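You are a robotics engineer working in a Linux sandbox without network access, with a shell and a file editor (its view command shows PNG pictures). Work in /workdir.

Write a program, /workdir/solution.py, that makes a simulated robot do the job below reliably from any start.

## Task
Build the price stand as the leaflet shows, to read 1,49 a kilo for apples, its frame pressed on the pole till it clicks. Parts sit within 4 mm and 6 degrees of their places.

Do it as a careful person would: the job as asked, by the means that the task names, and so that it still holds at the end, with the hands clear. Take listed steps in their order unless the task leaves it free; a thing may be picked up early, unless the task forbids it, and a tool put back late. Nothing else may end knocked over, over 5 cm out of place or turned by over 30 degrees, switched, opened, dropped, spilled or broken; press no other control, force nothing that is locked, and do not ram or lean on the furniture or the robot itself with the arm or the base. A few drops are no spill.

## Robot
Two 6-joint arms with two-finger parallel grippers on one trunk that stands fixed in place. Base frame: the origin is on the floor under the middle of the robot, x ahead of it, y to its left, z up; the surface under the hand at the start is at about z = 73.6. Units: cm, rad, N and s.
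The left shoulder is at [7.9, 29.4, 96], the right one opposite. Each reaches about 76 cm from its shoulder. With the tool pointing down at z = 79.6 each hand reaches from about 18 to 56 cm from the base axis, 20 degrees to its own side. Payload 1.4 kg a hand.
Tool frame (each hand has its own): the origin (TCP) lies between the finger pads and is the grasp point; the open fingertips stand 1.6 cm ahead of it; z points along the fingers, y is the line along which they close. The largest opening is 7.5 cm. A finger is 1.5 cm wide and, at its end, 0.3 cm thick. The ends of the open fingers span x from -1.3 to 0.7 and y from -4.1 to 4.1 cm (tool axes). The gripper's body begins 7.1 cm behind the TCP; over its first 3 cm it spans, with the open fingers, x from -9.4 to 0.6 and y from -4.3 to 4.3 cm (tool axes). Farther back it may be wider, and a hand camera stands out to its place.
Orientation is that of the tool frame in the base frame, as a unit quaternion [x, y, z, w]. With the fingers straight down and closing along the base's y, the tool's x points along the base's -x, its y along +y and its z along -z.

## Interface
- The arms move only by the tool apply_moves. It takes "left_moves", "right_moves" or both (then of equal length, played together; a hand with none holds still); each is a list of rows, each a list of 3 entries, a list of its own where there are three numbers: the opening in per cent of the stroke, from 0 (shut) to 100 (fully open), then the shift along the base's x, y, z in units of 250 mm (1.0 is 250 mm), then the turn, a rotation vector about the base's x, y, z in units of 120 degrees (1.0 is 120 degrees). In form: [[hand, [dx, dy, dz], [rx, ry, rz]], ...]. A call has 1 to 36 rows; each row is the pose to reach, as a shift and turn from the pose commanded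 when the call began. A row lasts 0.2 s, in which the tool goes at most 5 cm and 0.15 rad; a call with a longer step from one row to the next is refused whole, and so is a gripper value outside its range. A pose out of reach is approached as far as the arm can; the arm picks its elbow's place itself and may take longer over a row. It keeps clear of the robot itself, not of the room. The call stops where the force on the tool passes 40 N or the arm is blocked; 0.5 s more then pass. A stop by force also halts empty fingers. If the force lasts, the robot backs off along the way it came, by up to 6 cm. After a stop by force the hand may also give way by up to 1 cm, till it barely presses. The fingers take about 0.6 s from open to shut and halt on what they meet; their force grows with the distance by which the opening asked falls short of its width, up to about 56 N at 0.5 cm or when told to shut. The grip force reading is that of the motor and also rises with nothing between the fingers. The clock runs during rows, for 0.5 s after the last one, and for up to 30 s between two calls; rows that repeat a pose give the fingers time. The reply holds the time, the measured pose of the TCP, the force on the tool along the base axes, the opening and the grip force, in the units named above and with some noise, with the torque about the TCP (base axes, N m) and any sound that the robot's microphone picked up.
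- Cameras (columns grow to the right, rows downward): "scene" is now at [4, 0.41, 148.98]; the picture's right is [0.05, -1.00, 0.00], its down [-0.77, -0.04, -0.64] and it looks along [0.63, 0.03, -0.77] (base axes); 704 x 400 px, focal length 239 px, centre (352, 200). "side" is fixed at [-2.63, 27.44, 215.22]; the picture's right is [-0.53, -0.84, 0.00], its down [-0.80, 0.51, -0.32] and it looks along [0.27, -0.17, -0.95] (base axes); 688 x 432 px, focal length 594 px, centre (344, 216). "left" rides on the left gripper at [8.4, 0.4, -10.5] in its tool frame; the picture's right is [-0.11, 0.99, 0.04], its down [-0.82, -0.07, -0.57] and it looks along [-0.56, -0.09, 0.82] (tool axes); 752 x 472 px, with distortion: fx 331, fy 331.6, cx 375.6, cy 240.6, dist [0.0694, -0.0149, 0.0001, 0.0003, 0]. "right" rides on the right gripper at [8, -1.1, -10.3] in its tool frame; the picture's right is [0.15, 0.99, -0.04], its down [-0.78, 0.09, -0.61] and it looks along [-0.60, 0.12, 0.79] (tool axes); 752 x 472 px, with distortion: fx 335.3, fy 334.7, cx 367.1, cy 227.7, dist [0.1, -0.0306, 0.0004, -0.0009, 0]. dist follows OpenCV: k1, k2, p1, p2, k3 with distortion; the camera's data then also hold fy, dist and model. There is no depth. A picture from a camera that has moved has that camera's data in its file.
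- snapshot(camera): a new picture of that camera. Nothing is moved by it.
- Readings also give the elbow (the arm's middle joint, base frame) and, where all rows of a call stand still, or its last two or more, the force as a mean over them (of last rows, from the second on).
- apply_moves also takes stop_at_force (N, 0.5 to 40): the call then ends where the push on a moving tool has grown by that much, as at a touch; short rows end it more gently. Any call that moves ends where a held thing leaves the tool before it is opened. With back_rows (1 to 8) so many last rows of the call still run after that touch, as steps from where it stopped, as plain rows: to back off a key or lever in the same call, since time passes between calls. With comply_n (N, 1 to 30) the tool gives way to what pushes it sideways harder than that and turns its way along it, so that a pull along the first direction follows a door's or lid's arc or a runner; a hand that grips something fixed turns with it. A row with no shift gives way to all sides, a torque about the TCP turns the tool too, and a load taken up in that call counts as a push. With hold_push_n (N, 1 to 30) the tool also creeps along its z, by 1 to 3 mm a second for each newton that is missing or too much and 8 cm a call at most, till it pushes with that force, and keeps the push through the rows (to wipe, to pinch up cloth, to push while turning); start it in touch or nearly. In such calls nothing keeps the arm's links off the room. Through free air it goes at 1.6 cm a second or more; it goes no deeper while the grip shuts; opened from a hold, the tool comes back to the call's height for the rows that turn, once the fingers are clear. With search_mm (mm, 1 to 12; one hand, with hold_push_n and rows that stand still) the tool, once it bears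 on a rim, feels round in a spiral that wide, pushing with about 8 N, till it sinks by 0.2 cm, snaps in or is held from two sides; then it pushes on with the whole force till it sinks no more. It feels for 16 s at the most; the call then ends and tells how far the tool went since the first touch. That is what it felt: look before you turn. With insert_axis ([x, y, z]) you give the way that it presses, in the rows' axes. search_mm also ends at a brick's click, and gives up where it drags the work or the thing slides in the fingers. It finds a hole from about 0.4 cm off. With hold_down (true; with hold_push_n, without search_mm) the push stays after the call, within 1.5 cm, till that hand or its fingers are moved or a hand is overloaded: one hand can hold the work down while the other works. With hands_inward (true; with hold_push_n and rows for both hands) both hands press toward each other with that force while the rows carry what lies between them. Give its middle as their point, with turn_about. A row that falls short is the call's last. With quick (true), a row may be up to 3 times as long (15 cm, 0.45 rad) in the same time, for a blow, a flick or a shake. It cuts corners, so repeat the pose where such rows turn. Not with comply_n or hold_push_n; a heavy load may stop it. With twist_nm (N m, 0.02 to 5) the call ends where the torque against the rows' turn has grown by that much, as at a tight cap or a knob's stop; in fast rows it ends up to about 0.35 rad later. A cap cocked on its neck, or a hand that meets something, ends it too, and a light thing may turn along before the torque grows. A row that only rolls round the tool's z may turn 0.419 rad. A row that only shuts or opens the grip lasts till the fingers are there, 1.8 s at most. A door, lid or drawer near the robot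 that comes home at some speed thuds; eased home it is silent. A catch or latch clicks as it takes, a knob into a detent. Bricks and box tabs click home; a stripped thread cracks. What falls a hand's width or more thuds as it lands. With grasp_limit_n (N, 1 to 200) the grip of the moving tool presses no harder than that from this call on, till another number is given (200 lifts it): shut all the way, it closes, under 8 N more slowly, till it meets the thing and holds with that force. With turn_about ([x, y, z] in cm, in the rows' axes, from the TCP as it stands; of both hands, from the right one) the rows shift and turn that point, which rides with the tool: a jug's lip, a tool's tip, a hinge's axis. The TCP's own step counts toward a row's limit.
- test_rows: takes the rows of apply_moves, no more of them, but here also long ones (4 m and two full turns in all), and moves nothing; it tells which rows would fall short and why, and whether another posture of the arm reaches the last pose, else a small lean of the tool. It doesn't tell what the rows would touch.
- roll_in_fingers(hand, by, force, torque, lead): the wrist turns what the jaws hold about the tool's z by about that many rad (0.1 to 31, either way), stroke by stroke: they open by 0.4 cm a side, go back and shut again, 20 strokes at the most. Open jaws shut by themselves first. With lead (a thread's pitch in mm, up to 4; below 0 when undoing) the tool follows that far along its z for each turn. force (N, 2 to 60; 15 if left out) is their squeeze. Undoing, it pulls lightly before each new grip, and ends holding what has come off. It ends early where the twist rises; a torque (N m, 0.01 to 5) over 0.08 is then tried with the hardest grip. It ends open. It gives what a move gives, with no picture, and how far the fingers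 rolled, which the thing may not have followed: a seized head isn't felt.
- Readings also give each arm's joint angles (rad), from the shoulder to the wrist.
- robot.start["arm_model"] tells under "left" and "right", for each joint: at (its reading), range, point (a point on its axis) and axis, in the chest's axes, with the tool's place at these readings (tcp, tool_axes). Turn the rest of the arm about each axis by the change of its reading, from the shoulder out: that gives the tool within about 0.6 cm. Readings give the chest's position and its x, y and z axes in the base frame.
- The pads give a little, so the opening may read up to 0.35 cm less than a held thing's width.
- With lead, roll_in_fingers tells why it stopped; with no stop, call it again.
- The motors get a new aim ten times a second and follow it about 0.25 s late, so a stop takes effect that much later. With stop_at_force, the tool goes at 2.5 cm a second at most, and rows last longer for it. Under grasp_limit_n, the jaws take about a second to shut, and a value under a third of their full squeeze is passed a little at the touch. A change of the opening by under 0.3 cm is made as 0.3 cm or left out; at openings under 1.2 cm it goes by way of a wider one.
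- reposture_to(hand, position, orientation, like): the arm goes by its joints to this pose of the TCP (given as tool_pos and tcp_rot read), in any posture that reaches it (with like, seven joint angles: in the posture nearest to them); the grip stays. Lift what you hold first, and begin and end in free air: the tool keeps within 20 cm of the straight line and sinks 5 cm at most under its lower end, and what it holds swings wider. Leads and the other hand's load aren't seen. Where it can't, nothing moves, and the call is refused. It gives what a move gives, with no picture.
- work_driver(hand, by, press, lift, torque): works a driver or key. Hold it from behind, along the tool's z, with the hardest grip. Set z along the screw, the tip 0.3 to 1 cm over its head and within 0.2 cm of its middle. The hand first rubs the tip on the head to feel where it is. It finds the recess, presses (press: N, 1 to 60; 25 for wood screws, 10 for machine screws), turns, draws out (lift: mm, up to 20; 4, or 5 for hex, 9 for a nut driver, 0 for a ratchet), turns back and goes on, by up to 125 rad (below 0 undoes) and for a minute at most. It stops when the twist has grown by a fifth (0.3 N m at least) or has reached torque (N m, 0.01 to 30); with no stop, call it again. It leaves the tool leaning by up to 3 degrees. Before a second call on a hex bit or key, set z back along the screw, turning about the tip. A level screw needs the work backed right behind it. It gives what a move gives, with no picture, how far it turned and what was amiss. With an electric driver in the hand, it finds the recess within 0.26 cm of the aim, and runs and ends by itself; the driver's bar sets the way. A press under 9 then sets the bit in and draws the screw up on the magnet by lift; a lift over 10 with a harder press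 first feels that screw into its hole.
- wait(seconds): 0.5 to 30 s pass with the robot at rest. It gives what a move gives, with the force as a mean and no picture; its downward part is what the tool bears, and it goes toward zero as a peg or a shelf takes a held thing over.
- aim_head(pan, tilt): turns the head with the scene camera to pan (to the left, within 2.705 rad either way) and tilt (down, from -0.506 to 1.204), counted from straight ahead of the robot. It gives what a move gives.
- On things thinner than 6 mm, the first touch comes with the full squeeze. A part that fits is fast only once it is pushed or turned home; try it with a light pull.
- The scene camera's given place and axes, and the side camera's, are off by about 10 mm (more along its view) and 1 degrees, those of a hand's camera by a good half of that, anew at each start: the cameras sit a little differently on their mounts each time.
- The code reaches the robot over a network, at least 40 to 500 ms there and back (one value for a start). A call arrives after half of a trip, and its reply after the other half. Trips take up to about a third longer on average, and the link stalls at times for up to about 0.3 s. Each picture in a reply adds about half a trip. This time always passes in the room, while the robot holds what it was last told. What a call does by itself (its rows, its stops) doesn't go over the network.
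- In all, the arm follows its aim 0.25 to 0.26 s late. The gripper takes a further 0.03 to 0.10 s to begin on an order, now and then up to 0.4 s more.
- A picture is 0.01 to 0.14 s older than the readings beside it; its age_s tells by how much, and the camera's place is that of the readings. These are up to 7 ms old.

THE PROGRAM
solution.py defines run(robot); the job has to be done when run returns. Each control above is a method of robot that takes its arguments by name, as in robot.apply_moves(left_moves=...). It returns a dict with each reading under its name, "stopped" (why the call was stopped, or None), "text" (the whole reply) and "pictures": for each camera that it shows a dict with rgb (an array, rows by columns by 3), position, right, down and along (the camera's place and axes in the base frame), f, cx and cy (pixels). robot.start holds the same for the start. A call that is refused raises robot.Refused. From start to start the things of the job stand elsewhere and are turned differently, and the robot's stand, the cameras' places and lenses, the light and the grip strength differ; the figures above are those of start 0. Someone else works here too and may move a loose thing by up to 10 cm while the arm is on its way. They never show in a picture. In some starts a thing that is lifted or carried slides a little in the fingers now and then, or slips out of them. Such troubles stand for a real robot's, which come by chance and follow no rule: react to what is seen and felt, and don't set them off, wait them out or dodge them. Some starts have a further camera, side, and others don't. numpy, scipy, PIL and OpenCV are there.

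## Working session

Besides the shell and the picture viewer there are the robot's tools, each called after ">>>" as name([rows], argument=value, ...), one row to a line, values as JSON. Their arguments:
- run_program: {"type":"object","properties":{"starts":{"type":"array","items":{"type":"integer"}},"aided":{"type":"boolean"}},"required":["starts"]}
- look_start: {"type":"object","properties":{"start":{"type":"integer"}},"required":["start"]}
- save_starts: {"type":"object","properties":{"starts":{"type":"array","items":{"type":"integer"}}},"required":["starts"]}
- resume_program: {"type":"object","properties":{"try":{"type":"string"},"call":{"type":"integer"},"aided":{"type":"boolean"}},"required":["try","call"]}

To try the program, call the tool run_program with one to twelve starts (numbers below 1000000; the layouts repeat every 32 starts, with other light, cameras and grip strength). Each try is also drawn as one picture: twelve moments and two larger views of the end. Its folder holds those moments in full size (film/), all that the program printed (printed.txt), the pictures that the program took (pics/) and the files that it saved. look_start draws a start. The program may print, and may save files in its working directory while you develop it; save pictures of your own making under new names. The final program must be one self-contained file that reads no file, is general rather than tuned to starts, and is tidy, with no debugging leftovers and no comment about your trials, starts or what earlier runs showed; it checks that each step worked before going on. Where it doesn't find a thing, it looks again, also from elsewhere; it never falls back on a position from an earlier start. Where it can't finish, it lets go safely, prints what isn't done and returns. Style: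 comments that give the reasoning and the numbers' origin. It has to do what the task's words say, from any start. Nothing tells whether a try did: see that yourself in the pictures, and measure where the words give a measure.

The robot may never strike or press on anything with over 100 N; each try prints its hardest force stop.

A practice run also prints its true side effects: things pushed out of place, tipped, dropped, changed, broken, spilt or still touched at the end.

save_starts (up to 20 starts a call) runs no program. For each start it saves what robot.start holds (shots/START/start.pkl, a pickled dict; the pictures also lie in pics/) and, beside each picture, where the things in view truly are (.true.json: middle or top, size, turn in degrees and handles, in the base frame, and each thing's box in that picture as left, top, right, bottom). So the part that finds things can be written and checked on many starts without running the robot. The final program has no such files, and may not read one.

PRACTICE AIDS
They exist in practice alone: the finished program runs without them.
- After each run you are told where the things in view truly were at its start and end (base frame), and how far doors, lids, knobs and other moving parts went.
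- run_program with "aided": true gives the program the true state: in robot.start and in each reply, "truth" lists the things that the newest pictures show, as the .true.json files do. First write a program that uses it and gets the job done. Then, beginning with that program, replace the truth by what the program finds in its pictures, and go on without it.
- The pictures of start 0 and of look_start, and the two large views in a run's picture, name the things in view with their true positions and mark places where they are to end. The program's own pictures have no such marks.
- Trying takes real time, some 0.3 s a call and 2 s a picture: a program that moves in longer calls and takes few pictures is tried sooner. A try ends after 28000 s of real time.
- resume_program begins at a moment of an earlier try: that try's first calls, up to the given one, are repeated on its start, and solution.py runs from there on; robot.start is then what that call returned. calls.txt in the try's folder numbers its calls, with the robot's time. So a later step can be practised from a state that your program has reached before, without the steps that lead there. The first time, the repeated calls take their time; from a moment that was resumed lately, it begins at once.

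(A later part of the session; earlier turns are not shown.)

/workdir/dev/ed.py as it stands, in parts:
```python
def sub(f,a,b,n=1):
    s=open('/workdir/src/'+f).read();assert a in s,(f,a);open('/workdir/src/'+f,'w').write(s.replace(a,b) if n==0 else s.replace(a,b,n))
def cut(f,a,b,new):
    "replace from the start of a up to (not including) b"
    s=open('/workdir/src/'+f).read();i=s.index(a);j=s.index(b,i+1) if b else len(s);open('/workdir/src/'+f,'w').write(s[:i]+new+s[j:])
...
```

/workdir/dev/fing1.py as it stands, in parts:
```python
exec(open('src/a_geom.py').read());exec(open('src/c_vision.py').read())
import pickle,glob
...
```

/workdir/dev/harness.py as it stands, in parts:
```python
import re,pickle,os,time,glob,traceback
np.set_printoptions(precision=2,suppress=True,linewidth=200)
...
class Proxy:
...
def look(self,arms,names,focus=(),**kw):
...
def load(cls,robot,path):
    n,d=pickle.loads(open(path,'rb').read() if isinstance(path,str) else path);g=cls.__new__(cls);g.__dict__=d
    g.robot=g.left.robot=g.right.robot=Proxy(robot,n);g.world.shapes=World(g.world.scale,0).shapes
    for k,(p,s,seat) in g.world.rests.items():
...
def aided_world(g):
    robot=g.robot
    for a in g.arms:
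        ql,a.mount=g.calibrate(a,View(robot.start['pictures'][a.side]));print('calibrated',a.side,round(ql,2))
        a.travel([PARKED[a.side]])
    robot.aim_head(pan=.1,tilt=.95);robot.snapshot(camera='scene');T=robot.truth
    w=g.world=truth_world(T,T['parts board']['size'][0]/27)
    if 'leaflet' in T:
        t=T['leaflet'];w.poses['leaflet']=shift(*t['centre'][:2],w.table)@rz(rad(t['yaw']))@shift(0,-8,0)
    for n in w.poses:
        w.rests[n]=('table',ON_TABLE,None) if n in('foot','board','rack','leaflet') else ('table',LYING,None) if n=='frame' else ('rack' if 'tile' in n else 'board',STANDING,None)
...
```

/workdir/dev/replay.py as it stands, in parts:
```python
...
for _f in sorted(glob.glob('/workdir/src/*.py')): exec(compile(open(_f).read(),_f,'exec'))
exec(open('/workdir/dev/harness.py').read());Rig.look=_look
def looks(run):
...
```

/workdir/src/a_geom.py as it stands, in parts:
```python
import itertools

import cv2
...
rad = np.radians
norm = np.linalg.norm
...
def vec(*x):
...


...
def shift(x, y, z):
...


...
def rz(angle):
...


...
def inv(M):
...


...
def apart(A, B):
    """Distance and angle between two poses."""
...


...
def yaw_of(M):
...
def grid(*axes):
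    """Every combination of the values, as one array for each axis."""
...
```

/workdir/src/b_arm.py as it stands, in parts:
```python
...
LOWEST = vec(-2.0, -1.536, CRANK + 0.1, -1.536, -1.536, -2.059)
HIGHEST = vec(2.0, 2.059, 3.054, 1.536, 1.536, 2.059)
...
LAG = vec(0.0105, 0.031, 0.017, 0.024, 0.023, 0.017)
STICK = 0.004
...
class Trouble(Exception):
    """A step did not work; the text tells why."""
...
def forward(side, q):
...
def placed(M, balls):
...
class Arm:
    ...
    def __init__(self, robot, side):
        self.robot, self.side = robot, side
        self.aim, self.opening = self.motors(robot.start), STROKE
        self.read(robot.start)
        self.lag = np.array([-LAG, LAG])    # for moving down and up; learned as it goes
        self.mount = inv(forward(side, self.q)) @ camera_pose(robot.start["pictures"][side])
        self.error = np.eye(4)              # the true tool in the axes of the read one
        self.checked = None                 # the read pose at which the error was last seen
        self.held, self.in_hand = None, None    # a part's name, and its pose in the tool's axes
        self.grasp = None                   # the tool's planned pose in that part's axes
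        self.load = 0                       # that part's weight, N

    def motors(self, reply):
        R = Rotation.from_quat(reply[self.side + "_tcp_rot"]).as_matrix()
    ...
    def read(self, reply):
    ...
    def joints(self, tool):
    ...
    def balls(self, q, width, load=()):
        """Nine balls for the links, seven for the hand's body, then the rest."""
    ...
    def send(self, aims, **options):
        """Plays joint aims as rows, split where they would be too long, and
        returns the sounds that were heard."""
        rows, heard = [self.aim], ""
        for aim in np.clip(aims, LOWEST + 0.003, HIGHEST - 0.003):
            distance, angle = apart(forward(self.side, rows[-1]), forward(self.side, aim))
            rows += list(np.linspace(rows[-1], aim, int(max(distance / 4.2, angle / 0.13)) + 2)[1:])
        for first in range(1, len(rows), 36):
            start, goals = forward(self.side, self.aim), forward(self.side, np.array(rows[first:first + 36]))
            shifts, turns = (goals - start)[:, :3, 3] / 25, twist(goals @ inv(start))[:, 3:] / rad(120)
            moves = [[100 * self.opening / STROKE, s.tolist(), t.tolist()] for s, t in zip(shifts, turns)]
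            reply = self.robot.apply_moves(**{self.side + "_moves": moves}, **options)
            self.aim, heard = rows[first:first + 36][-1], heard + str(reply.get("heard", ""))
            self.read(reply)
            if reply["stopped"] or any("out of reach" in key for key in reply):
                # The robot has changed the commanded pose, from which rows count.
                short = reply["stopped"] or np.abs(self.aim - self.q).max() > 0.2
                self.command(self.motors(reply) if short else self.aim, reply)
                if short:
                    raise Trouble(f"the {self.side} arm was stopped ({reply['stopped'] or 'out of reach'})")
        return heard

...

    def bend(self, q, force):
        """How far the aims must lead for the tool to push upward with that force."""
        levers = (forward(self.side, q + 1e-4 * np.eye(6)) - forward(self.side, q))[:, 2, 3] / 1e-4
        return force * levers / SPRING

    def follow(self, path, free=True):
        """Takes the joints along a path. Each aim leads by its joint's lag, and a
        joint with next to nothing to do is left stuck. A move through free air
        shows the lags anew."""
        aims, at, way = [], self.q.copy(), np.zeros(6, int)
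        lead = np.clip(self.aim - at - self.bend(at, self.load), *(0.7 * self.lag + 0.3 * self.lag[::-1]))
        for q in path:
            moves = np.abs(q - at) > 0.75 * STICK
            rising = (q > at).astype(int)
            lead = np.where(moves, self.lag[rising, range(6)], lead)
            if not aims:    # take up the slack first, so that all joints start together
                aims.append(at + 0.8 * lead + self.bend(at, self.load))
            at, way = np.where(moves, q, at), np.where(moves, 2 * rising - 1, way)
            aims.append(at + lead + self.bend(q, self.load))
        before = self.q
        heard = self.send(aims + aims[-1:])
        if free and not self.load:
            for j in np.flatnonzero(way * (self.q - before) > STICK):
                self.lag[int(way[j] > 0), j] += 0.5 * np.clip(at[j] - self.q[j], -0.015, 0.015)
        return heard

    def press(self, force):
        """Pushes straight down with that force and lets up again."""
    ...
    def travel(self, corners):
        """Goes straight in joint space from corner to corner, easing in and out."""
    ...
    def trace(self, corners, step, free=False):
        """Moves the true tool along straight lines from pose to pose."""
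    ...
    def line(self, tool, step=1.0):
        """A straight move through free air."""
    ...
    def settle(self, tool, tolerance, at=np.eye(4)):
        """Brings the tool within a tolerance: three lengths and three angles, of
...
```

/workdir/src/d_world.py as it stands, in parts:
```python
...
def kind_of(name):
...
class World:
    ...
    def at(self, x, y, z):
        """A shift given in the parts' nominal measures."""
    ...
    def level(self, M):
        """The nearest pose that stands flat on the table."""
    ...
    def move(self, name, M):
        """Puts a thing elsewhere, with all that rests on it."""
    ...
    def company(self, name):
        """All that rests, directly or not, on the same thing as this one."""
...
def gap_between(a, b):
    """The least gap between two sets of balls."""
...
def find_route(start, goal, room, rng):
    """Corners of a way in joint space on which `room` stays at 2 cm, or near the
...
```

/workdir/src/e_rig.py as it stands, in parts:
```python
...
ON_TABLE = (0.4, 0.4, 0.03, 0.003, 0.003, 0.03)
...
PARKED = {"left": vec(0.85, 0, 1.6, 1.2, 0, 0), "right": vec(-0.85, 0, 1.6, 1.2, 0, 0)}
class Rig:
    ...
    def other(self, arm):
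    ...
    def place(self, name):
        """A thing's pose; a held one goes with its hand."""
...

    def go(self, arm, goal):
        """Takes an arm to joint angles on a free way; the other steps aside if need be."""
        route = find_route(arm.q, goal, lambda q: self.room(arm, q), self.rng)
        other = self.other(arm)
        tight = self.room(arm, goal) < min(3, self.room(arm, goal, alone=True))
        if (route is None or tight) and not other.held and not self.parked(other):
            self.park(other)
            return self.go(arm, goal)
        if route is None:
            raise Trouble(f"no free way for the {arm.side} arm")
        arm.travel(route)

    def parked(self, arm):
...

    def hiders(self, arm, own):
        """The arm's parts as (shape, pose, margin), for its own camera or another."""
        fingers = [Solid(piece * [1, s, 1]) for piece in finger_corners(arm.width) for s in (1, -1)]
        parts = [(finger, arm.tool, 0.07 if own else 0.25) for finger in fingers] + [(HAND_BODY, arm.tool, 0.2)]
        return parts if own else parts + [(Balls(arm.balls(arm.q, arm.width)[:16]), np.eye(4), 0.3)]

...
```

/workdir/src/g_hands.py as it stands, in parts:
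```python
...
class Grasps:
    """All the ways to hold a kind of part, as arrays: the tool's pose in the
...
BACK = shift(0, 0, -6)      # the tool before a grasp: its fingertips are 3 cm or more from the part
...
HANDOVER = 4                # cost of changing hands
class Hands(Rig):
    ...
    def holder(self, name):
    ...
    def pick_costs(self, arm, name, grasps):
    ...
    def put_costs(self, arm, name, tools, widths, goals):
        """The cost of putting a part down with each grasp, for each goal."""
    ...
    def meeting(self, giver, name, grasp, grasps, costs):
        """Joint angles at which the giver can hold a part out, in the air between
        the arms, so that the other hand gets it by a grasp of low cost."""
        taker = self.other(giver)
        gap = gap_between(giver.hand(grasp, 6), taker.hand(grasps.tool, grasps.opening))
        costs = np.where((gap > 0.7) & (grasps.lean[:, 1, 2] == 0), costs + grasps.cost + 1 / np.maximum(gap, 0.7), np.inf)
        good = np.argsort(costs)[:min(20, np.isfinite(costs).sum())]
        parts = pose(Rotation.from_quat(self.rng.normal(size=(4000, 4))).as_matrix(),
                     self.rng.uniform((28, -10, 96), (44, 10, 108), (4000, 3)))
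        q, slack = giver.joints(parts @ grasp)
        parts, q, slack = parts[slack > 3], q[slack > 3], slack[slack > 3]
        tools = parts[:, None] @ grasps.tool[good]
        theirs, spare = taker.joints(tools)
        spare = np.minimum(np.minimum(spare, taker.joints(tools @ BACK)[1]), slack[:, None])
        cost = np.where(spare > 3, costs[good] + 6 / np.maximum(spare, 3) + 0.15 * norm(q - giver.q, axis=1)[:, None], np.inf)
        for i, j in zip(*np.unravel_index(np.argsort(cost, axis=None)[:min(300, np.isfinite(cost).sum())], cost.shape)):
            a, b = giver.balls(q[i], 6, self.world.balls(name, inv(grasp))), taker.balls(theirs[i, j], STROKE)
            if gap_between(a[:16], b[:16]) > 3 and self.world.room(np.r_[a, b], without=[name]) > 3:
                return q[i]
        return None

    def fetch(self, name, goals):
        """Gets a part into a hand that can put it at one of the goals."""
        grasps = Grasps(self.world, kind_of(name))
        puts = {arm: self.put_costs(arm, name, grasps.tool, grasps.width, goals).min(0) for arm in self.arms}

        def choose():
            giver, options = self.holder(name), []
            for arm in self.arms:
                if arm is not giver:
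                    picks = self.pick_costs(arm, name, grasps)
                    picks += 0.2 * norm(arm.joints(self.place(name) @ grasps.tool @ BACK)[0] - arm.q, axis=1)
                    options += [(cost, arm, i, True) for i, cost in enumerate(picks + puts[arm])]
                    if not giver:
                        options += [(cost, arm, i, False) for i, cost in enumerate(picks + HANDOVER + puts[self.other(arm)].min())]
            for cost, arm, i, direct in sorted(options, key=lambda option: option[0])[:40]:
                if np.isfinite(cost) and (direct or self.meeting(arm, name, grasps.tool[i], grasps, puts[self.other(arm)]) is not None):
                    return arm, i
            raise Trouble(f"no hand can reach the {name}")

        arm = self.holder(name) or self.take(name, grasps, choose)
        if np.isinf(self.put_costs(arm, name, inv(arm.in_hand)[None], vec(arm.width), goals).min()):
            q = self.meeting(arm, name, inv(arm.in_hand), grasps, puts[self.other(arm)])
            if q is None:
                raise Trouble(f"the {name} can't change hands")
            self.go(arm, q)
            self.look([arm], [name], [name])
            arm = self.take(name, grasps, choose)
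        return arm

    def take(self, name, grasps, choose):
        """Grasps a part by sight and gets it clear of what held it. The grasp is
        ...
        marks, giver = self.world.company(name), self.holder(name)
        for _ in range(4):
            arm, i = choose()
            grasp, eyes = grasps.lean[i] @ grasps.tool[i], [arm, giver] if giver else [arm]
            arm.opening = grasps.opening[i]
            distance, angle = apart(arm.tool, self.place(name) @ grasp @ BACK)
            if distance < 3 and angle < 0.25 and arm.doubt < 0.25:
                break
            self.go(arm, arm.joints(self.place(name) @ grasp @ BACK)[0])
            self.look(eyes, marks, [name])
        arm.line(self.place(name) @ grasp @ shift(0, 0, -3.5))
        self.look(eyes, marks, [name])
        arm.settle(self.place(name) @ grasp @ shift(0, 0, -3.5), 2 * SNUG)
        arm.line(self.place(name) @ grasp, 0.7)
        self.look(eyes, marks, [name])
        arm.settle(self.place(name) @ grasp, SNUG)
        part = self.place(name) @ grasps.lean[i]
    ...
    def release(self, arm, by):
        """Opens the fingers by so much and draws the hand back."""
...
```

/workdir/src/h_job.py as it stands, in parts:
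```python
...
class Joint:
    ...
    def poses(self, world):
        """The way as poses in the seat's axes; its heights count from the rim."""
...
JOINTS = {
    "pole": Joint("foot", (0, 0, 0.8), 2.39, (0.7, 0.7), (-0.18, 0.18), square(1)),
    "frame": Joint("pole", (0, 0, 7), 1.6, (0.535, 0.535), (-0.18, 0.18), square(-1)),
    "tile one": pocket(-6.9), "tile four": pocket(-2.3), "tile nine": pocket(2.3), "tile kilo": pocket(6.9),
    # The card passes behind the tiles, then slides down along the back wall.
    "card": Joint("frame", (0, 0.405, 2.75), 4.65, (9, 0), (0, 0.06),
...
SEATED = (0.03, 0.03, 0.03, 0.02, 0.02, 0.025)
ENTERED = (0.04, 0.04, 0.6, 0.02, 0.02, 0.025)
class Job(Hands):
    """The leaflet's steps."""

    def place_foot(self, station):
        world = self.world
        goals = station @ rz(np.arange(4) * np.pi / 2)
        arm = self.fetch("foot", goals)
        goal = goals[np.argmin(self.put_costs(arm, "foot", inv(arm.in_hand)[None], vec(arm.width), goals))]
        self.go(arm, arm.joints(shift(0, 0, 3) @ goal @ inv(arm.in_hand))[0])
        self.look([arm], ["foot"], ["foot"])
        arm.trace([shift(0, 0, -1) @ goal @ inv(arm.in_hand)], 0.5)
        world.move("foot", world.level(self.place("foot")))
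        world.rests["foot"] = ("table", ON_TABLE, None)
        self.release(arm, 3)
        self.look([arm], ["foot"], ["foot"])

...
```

View /workdir/pics/m.png

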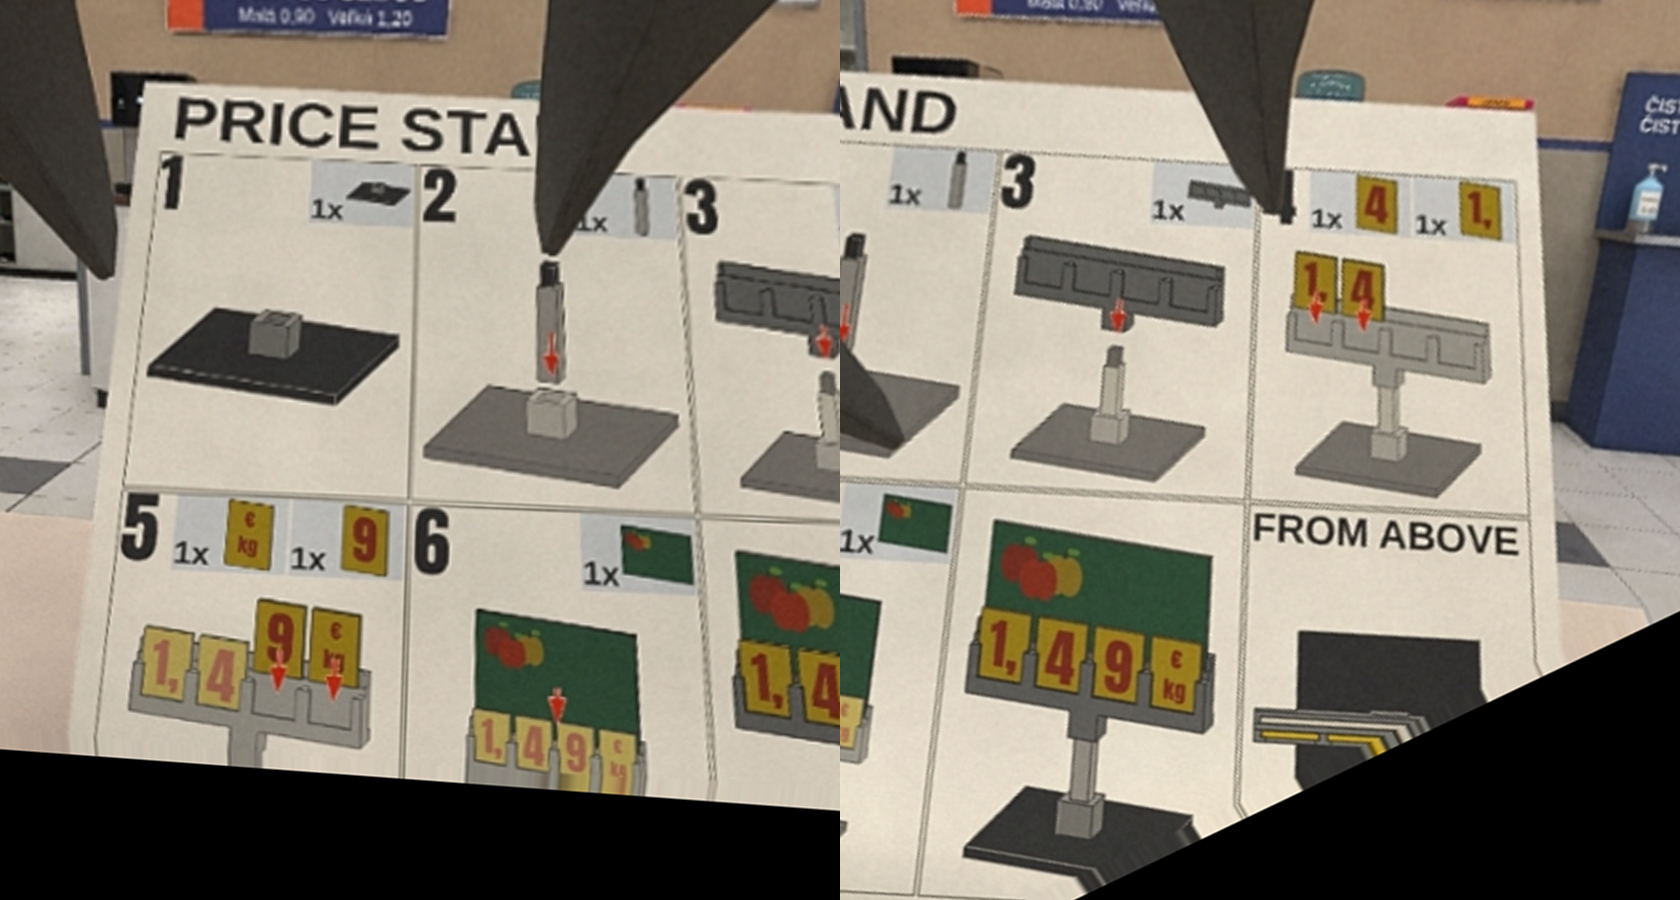

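```bash
cd /workdir; python3 - <<'E'
exec(open('dev/ed.py').read())
sub('b_arm.py','''        self.load = 0                       # that part's weight, N
''','''        self.load = 0                       # that part's weight, N
        self.astray = False                 # whether the robot may hold another aim than self.aim
''')
cut('b_arm.py','''            if reply["stopped"] or any(''','    def bend(','''            # A stop, or a row that falls short, changes the pose from which rows count.
            self.astray |= bool(reply["stopped"]) or "out of reach" in reply["text"]
            if self.astray:
                short = reply["stopped"] or np.abs(self.aim - self.q).max() > 0.2
                self.command(self.motors(reply) if short else self.aim, reply)
                if short:
                    raise Trouble(f"the {self.side} arm was stopped ({reply['stopped'] or 'out of reach'})")
        return heard

    def command(self, aim, reply):
        """Sets the commanded pose outright, close to where the arm is."""
        self.aim = np.clip(aim, LOWEST + 0.01, HIGHEST - 0.01)
        M = forward(self.side, self.aim)
        with contextlib.suppress(self.robot.Refused):
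            reply = self.robot.reposture_to(hand=self.side, position=M[:3, 3].tolist(), like=reply[self.side + "_joint angles"],
                                            orientation=Rotation.from_matrix(M[:3, :3]).as_quat().tolist())
            self.astray = False
        self.read(reply)

''')
sub('a_geom.py','import itertools\n','import contextlib\nimport itertools\n')
sub('b_arm.py','for j in np.flatnonzero(way * (self.q - before) > STICK):','for j in np.flatnonzero(way):')
sub('b_arm.py','''        before = self.q
        heard =''','''        heard =''')
sub('b_arm.py','''                self.lag[int(way[j] > 0), j] += 0.5 * np.clip(at[j] - self.q[j], -0.015, 0.015)
''','''                self.lag[int(way[j] > 0), j] += 0.5 * np.clip(at[j] - self.q[j], -0.015, 0.015)
            self.lag = np.clip(self.lag, [-2 * LAG, 0 * LAG], [0 * LAG, 2 * LAG])
''')
cut('g_hands.py','    def fetch(','        arm = self.holder(name) or self.take','''    def options(self, name, grasps, goals):
        """Ways to take a part as (cost, arm, number of the grasp, the other arm's
        costs if it has to take over), the best first."""
        puts = {arm: self.put_costs(arm, name, grasps.tool, grasps.width, goals).min(0) for arm in self.arms}
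        giver, options = self.holder(name), []
        for arm in self.arms:
            if arm is not giver:
                picks, theirs = self.pick_costs(arm, name, grasps), puts[self.other(arm)]
                picks += 0.2 * norm(arm.joints(self.place(name) @ grasps.tool @ BACK)[0] - arm.q, axis=1)
                options += [(cost, arm, i, None) for i, cost in enumerate(picks + puts[arm])]
                if not giver:
                    options += [(cost, arm, i, theirs) for i, cost in enumerate(picks + HANDOVER + theirs.min())]
        return sorted((option for option in options if np.isfinite(option[0])), key=lambda option: option[0])

    def fetch(self, name, goals):
        """Gets a part into a hand that can put it at one of the goals."""
        grasps = Grasps(self.world, kind_of(name))

        def choose():
            for _, arm, i, theirs in self.options(name, grasps, goals)[:40]:
                if theirs is None or self.meeting(arm, name, grasps.tool[i], grasps, theirs) is not None:
                    return arm, i
            raise Trouble(f"no hand can reach the {name}")

''')
sub('g_hands.py','''            q = self.meeting(arm, name, inv(arm.in_hand), grasps, puts[self.other(arm)])''','''            theirs = self.put_costs(self.other(arm), name, grasps.tool, grasps.width, goals).min(0)
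            q = self.meeting(arm, name, inv(arm.in_hand), grasps, theirs)''')
sub('g_hands.py','''            arm = self.take(name, grasps, choose)
        return arm
''','''            arm = self.take(name, grasps, choose)
        self.park(self.other(arm))
        return arm
''')
sub('g_hands.py','gap_between(a[:16], b[:16]) > 3 and','gap_between(a[:16], b[:16]) > 4.5 and')
sub('g_hands.py','''            self.go(arm, arm.joints(self.place(name) @ grasp @ BACK)[0])''','''            if not giver:
                self.park(self.other(arm))
            self.go(arm, arm.joints(self.place(name) @ grasp @ BACK)[0])''')
cut('e_rig.py','    def go(','    def hiders(','''    def go(self, arm, goal):
        """Takes an arm to these joint angles on a free way."""
        route = find_route(arm.q, goal, lambda q: self.room(arm, q), self.rng)
        if route is None:
            raise Trouble(f"no free way for the {arm.side} arm")
        arm.travel(route)

    def park(self, arm):
        if np.abs(arm.q - PARKED[arm.side]).max() > 0.2:
            self.go(arm, PARKED[arm.side])

''')
cut('h_job.py','    def place_foot(',None,'''    def seats(self, name):
        """A part's seats on its parent. The pole and the foot are square, so only
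        the frame decides which way the stand faces."""
        seats = self.world.at(*JOINTS[name].seat) @ rz(np.arange(4) * np.pi / 2)
        if name == "frame":
            return seats[[np.argmin(apart(self.world.poses["pole"] @ seats, self.station)[1])]]
        return seats if name == "pole" else seats[:1]

    def effort(self, station):
        """The cost of the whole job with the stand at a station, by a dry run."""
        world, total, self.station = self.world, 0, station
        saved = dict(world.poses), dict(world.rests)
        world.poses["foot"] = station
        for name, joint in JOINTS.items():
            goals = world.poses[joint.parent] @ self.seats(name)
            total += min([option[0] for option in self.options(name, Grasps(world, kind_of(name)), goals)[:1]] + [30])
            world.poses[name], world.rests[name] = goals[0], (joint.parent, SEATED, None)
        world.poses, world.rests = saved
        return total

    def choose_station(self):
        """Where to build: a free spot that both arms reach well, with the stand
        facing the robot's right, so that tiles go in much as they stand in the rack."""
        world = self.world
        x, y, yaw = grid(range(28, 47, 2), range(-16, 17, 2), rad([-25, -45, -65]))
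        stations = shift(x, y, world.table) @ rz(yaw)
        outline = np.r_[world.balls("foot"), world.balls("frame")]
        room = world.room(placed(stations, outline), only=[n for n in world.poses if n != "foot"])
        cost = np.where(room > 1.5, 0.1 * np.hypot(x - 33, y + 1) + abs(yaw + rad(45)) + 8 / np.maximum(room, 1), np.inf)
        chosen = [(M, -1.5) for M in world.poses["foot"] @ rz(np.arange(4) * np.pi / 2) if -1.6 < yaw_of(M) < 0]
        while len(chosen) < 5 and np.isfinite(cost.min()):
            i = np.argmin(cost)
            chosen.append((stations[i], 0))
            cost[np.hypot(x - x[i], y - y[i]) + 10 * abs(yaw - yaw[i]) < 5] = np.inf
        self.station = min(chosen, key=lambda option: self.effort(option[0]) + option[1])[0]

    def place_foot(self):
        world = self.world
        self.choose_station()
        goals = self.station @ rz(np.arange(4) * np.pi / 2)
        distance, angle = apart(goals, self.place("foot"))
        if not self.holder("foot") and np.any((distance < 1) & (angle < 0.1)):
            return
        arm = self.fetch("foot", goals)
        goal = goals[np.argmin(self.put_costs(arm, "foot", inv(arm.in_hand)[None], vec(arm.width), goals))]
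        self.go(arm, arm.joints(shift(0, 0, 3) @ goal @ inv(arm.in_hand))[0])
        self.look([arm], ["foot"], ["foot"])
        arm.trace([shift(0, 0, -1) @ goal @ inv(arm.in_hand)], 0.5)
        world.move("foot", world.level(self.place("foot")))
        world.rests["foot"] = ("table", ON_TABLE, None)
        self.release(arm, 3)
        self.look([arm], ["foot"], ["foot"])

    def insert(self, name):
        world, joint = self.world, JOINTS[name]
        seats = self.seats(name)
        arm = self.fetch(name, world.poses[joint.parent] @ seats)
        seat = seats[np.argmin(self.put_costs(arm, name, inv(arm.in_hand)[None], vec(arm.width), world.poses[joint.parent] @ seats))]
        marks, way = world.company(joint.parent) + [name], joint.poses(world)

        def tool(M):
            return world.poses[joint.parent] @ seat @ M @ inv(arm.in_hand)

        def height():
            self.look([arm], marks, [name, joint.parent])
            return (inv(world.poses[joint.parent] @ seat) @ self.place(name))[2, 3]

        self.go(arm, arm.joints(tool(shift(0, 0, 3) @ way[0]))[0])
        self.mark(name)
        for _ in range(4):
            height()
            arm.line(tool(way[0]), 0.5)
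            height()
            arm.settle(tool(way[0]), vec(0.15, 0.15, 0.4, 0.03, 0.03, 0.015), arm.in_hand)
            arm.trace([tool(M) for M in way[1:]], 0.2)
            rest = height() - way[-1][2, 3]
            print("height over rim", rest + way[-1][2, 3] - joint.depth * world.scale)
            if rest < 0.6:
                break
            arm.trace([shift(0, 0, way[0][2, 3] + 1.5 - way[-1][2, 3] - rest) @ arm.tool], 0.4)
        else:
            raise Trouble(f"the {name} doesn't go in")
        low = 0.5 if kind_of(name) == "tile" else -0.3
        heard = arm.trace([tool(shift(0, 0, low))], 0.3)
        print("height", height())
        if name == "frame":
            for force in (12, 17, 22, 27, 32):
                if heard:
                    break
                heard = arm.press(force)
                print(force, heard)
            print("height", height())
        world.rests[name] = (joint.parent, ENTERED, seat)
        self.release(arm, 1.2)
        world.poses[name] = world.poses[joint.parent] @ seat
        print("height", height())
        world.rests[name] = (joint.parent, SEATED, seat)
''')
s=open('/workdir/dev/harness.py').read()
s=s.replace("""    if 'leaflet' in T:
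""","""    for f in glob.glob('/workdir/shots/*/pics/000_*.true.json'):
        U={t['name']:t for t in json.load(open(f))['things']}
        if 'leaflet' not in T and 'leaflet' in U and 'tile rack' in U and norm(vec(*U['tile rack']['centre'][:2])-T['tile rack']['centre'][:2])<.15: T['leaflet']=U['leaflet']
    if 'leaflet' in T:
""").replace('import re,','import json,re,')
open('/workdir/dev/harness.py','w').write(s)
E
cat > dev/x_1.py <<'E'
def run(robot):
    g=Job(Proxy(robot));aided_world(g);w=g.world;t=time.time()
    try:
        g.place_foot();print('station',g.station[:2,3],np.degrees(yaw_of(g.station)),time.time()-t)
        for n in JOINTS: print('=====',n);g.insert(n)
        for a in g.arms: g.park(a)
    except Trouble as e: print('TROUBLE',e)
    sys.stdout.flush()
E
cat > dev/quiet.py <<'E'
_run=run
def run(robot):
    out=sys.stdout
    with open('log.txt','w',buffering=1) as sys.stdout:
        try: _run(robot)
        except BaseException: traceback.print_exc(file=sys.stdout);print('CRASH',traceback.format_exc()[-300:],file=out)
    sys.stdout=out
E
cat > dev/sum.sh <<'E'
#!/bin/bash
cd /workdir; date
for d in runs/$1*; do echo -n "${d#runs/}: "; grep -E "^(=====|height|[0-9]|station|TROUBLE|\w+Error|Not done)|NOTE" $d/log.txt | sed -E 's/([0-9]\.[0-9]{2})[0-9]+/\1/g; s/height over rim/rim/; s/height/h/; s/===== (tile )?/|/; s/ +/ /g' | grep -v "heard: snap" | cut -c1-200 | tr '\n' ' '; echo; done
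E
chmod +x dev/sum.sh; dev/build.sh dev/harness.py dev/x_1.py dev/quiet.py
```

```text
1543 solution.py
```

>>> run_program(starts=[0,3,4,6], aided=true)

```text
start 0: the program ran to its end; ended at 435 s after 220 calls; force stops 0; side effects: none; picture: runs/031_start0/film.png
truly, at the start (base frame, cm): price stand foot middle [42.3, 10.0, 75.1], turned -28.0 degrees; square pole middle [40.8, 26.0, 78.7], turned -90.0 degrees; figure one tile middle [43.0, -27.5, 77.4], turned -76.0 degrees; figure four tile middle [50.2, -25.8, 77.4], turned -76.0 degrees; figure nine tile middle [39.7, -14.1, 77.4], turned -76.0 degrees; kilo tile middle [48.1, -11.6, 77.4], turned -85.0 degrees; apple card middle [44.3, 40.0, 80.6], turned -87.0 degrees; price frame middle [35.9, 45.5, 75.6], turned -48.0 degrees; parts board middle [40.2, 36.9, 75.2], turned -87.0 degrees; leaflet middle [66.5, 15.3, 86.9], turned -84.0 degrees; figure seven tile middle [41.3, -20.8, 77.4], turned -76.0 degrees; tile rack middle [45.0, -19.9, 74.9], turned -76.0 degrees; figure six tile middle [48.6, -19.0, 77.4], turned -76.0 degrees
truly, at the end (base frame, cm): price stand foot middle [31.5, 3.9, 75.1], turned 46.0 degrees; square pole middle [31.6, 4.0, 78.5], turned -134.0 degrees; figure one tile middle [26.5, 8.2, 86.6], turned -44.0 degrees; figure four tile middle [29.6, 5.2, 86.6], turned -44.0 degrees; figure nine tile middle [32.8, 2.1, 86.6], turned -44.0 degrees; kilo tile middle [35.9, -1.0, 86.6], turned -44.0 degrees; apple card middle [39.4, 8.2, 74.4], turned -51.0 degrees; price frame middle [31.5, 4.0, 84.7], turned -44.0 degrees; parts board middle [40.5, 36.9, 75.2], turned -87.0 degrees

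start 3: the program ran to its end; ended at 160 s after 77 calls; force stops 0; side effects: price frame is still touched; picture: runs/031_start3/film.png
truly, at the start (base frame, cm): price stand foot middle [52.3, 3.5, 75.7], turned -58.0 degrees; square pole middle [52.4, 18.4, 79.4], turned -83.0 degrees; figure one tile middle [46.9, -29.2, 78.0], turned -69.0 degrees; figure four tile middle [54.4, -26.4, 78.0], turned -69.0 degrees; figure nine tile middle [41.9, -15.8, 78.0], turned -69.0 degrees; kilo tile middle [49.3, -13.1, 78.0], turned -69.0 degrees; apple card middle [55.0, 33.0, 81.3], turned -83.0 degrees; price frame middle [42.4, 37.0, 76.1], turned 51.0 degrees; parts board middle [51.0, 29.5, 75.8], turned -83.0 degrees; figure seven tile middle [44.4, -22.5, 78.0], turned -69.0 degrees; figure six tile middle [51.9, -19.7, 78.0], turned -69.0 degrees; tile rack middle [48.0, -21.2, 75.5], turned -69.0 degrees
truly, at the end (base frame, cm): price stand foot middle [29.6, 2.3, 75.7], turned -115.0 degrees; square pole middle [29.6, 2.3, 79.2], turned -115.0 degrees; figure one tile middle [46.9, -29.2, 78.0], turned -69.0 degrees; figure four tile middle [54.4, -26.4, 78.0], turned -69.0 degrees; figure nine tile middle [41.9, -15.8, 78.0], turned -69.0 degrees; kilo tile middle [49.3, -13.1, 78.0], turned -69.0 degrees; apple card middle [55.0, 33.0, 81.3], turned -83.0 degrees; price frame middle [36.1, 8.2, 88.3], turned -24.0 degrees; parts board middle [51.0, 29.5, 75.8], turned -83.0 degrees; figure seven tile middle [44.4, -22.5, 78.0], turned -69.0 degrees; figure six tile middle [51.9, -19.7, 78.0], turned -69.0 degrees; tile rack middle [48.0, -21.2, 75.5], turned -69.0 degrees; leaflet middle [75.9, 3.6, 87.4], turned -86.0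 degrees

start 4: the program ran to its end; ended at 506 s after 222 calls; force stops 0; side effects: none; picture: runs/031_start4/film.png
truly, at the start (base frame, cm): price stand foot middle [53.0, 1.5, 76.1], turned 47.0 degrees; square pole middle [54.1, 24.1, 79.6], turned 15.0 degrees; figure one tile middle [42.4, -28.5, 78.3], turned -82.0 degrees; figure four tile middle [49.8, -27.5, 78.3], turned -82.0 degrees; figure nine tile middle [40.6, -15.0, 78.3], turned -82.0 degrees; kilo tile middle [47.8, -14.0, 78.3], turned -82.0 degrees; apple card middle [57.1, 36.0, 81.4], turned -81.0 degrees; price frame middle [43.4, 19.5, 76.2], turned 9.0 degrees; figure seven tile middle [41.5, -21.8, 78.3], turned -82.0 degrees; figure six tile middle [48.7, -20.8, 78.3], turned -82.0 degrees; tile rack middle [45.1, -21.3, 75.9], turned -82.0 degrees; parts board middle [53.4, 32.5, 76.2], turned -81.0 degrees
truly, at the end (base frame, cm): price stand foot middle [27.9, 0.4, 76.1], turned 116.0 degrees; square pole middle [27.9, 0.4, 79.4], turned -64.0 degrees; figure one tile middle [24.7, 6.1, 87.4], turned -64.0 degrees; figure four tile middle [26.5, 2.2, 87.4], turned -64.0 degrees; figure nine tile middle [28.4, -1.7, 87.4], turned -64.0 degrees; kilo tile middle [30.2, -5.7, 87.4], turned -64.0 degrees; apple card middle [28.5, 0.1, 92.6], turned -64.0 degrees; price frame middle [27.9, 0.4, 85.5], turned -64.0 degrees; parts board middle [51.6, 32.3, 76.2], turned -80.0 degrees; figure seven tile middle [41.5, -21.7, 78.3], turned -82.0 degrees

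start 6: the program ran to its end; ended at 252 s after 116 calls; force stops 0; side effects: price frame is still touched; picture: runs/031_start6/film.png
truly, at the start (base frame, cm): price stand foot middle [57.3, 9.1, 74.8], turned 59.0 degrees; square pole middle [53.9, 24.1, 78.7], turned -1.0 degrees; figure one tile middle [34.9, -20.4, 77.2], turned -106.0 degrees; figure four tile middle [42.7, -22.6, 77.2], turned -106.0 degrees; figure nine tile middle [38.7, -5.7, 77.2], turned -106.0 degrees; kilo tile middle [47.2, -8.0, 77.2], turned -106.0 degrees; apple card middle [58.3, 37.1, 80.7], turned -85.0 degrees; price frame middle [42.3, 10.8, 74.2], turned -68.0 degrees; figure seven tile middle [36.7, -13.0, 77.2], turned -106.0 degrees; figure six tile middle [45.1, -15.4, 77.2], turned -106.0 degrees; tile rack middle [40.9, -14.2, 74.6], turned -106.0 degrees; parts board middle [53.8, 33.5, 74.9], turned -85.0 degrees
truly, at the end (base frame, cm): price stand foot middle [26.9, 6.7, 74.8], turned 24.0 degrees; square pole middle [26.9, 6.6, 78.5], turned -66.0 degrees; figure one tile middle [34.9, -20.4, 77.2], turned -106.0 degrees; figure four tile middle [42.7, -22.6, 77.2], turned -106.0 degrees; figure nine tile middle [38.7, -5.7, 77.2], turned -106.0 degrees; kilo tile middle [47.2, -8.0, 77.2], turned -106.0 degrees; apple card middle [58.3, 37.1, 80.7], turned -85.0 degrees; price frame middle [26.9, 6.8, 89.4], turned -66.0 degrees; figure seven tile middle [36.7, -13.0, 77.2], turned -106.0 degrees; tile rack middle [40.9, -14.2, 74.6], turned -106.0 degrees; figure six tile middle [45.1, -15.4, 77.2], turned -106.0 degrees; parts board middle [53.8, 33.5, 74.9], turned -85.0 degrees
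```

```bash
cd /workdir; dev/sum.sh 031
```

```text
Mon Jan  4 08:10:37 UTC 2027
031_start0: station [32. 4.] -45.0 28.45 |pole rim -0.87 h 0.83 h -0.06 |frame rim -1.13 h 0.09 12  17 snap h -0.02 h -0.05 |one rim -1.44 h 0.55 h -0.05 |four rim -1.37 h 0.59 h -0.04 |nine rim -1.51 h 0.55 h -0.05 |kilo rim -1.31 h 0.49 h -0.06 |card rim -0.03 rim -2.12 h 0.66  [218] apply_moves: NOTE ['heard: thud'] h -0.08 
031_start3: station [30. 2.] -25.00 29.92 |pole rim -0.80 h -0.16 h -0.06 |frame TROUBLE the right hand can't reach that far 
031_start4: station [28. 0.] -65.0 34.42 |pole rim -1.41 h -0.01 h -0.05 |frame rim -1.35 h 0.09 12 snap h -0.01 h -0.04 |one rim -1.39 h 0.76 h 0.14 |four rim -1.33 h 0.27 h 0.04 |nine rim -1.21 h 0.37 h 0.07 |kilo rim -1.41 h 0.39 h -0.02 |card rim -1.74 h 1.78 h 0.00 
031_start6: station [28. 6.] -65.0 28.97 |pole rim -0.83 h -0.14 h -0.04 |frame rim -0.02 rim -0.00 rim -0.00 rim -0.01 TROUBLE the frame doesn't go in 
```

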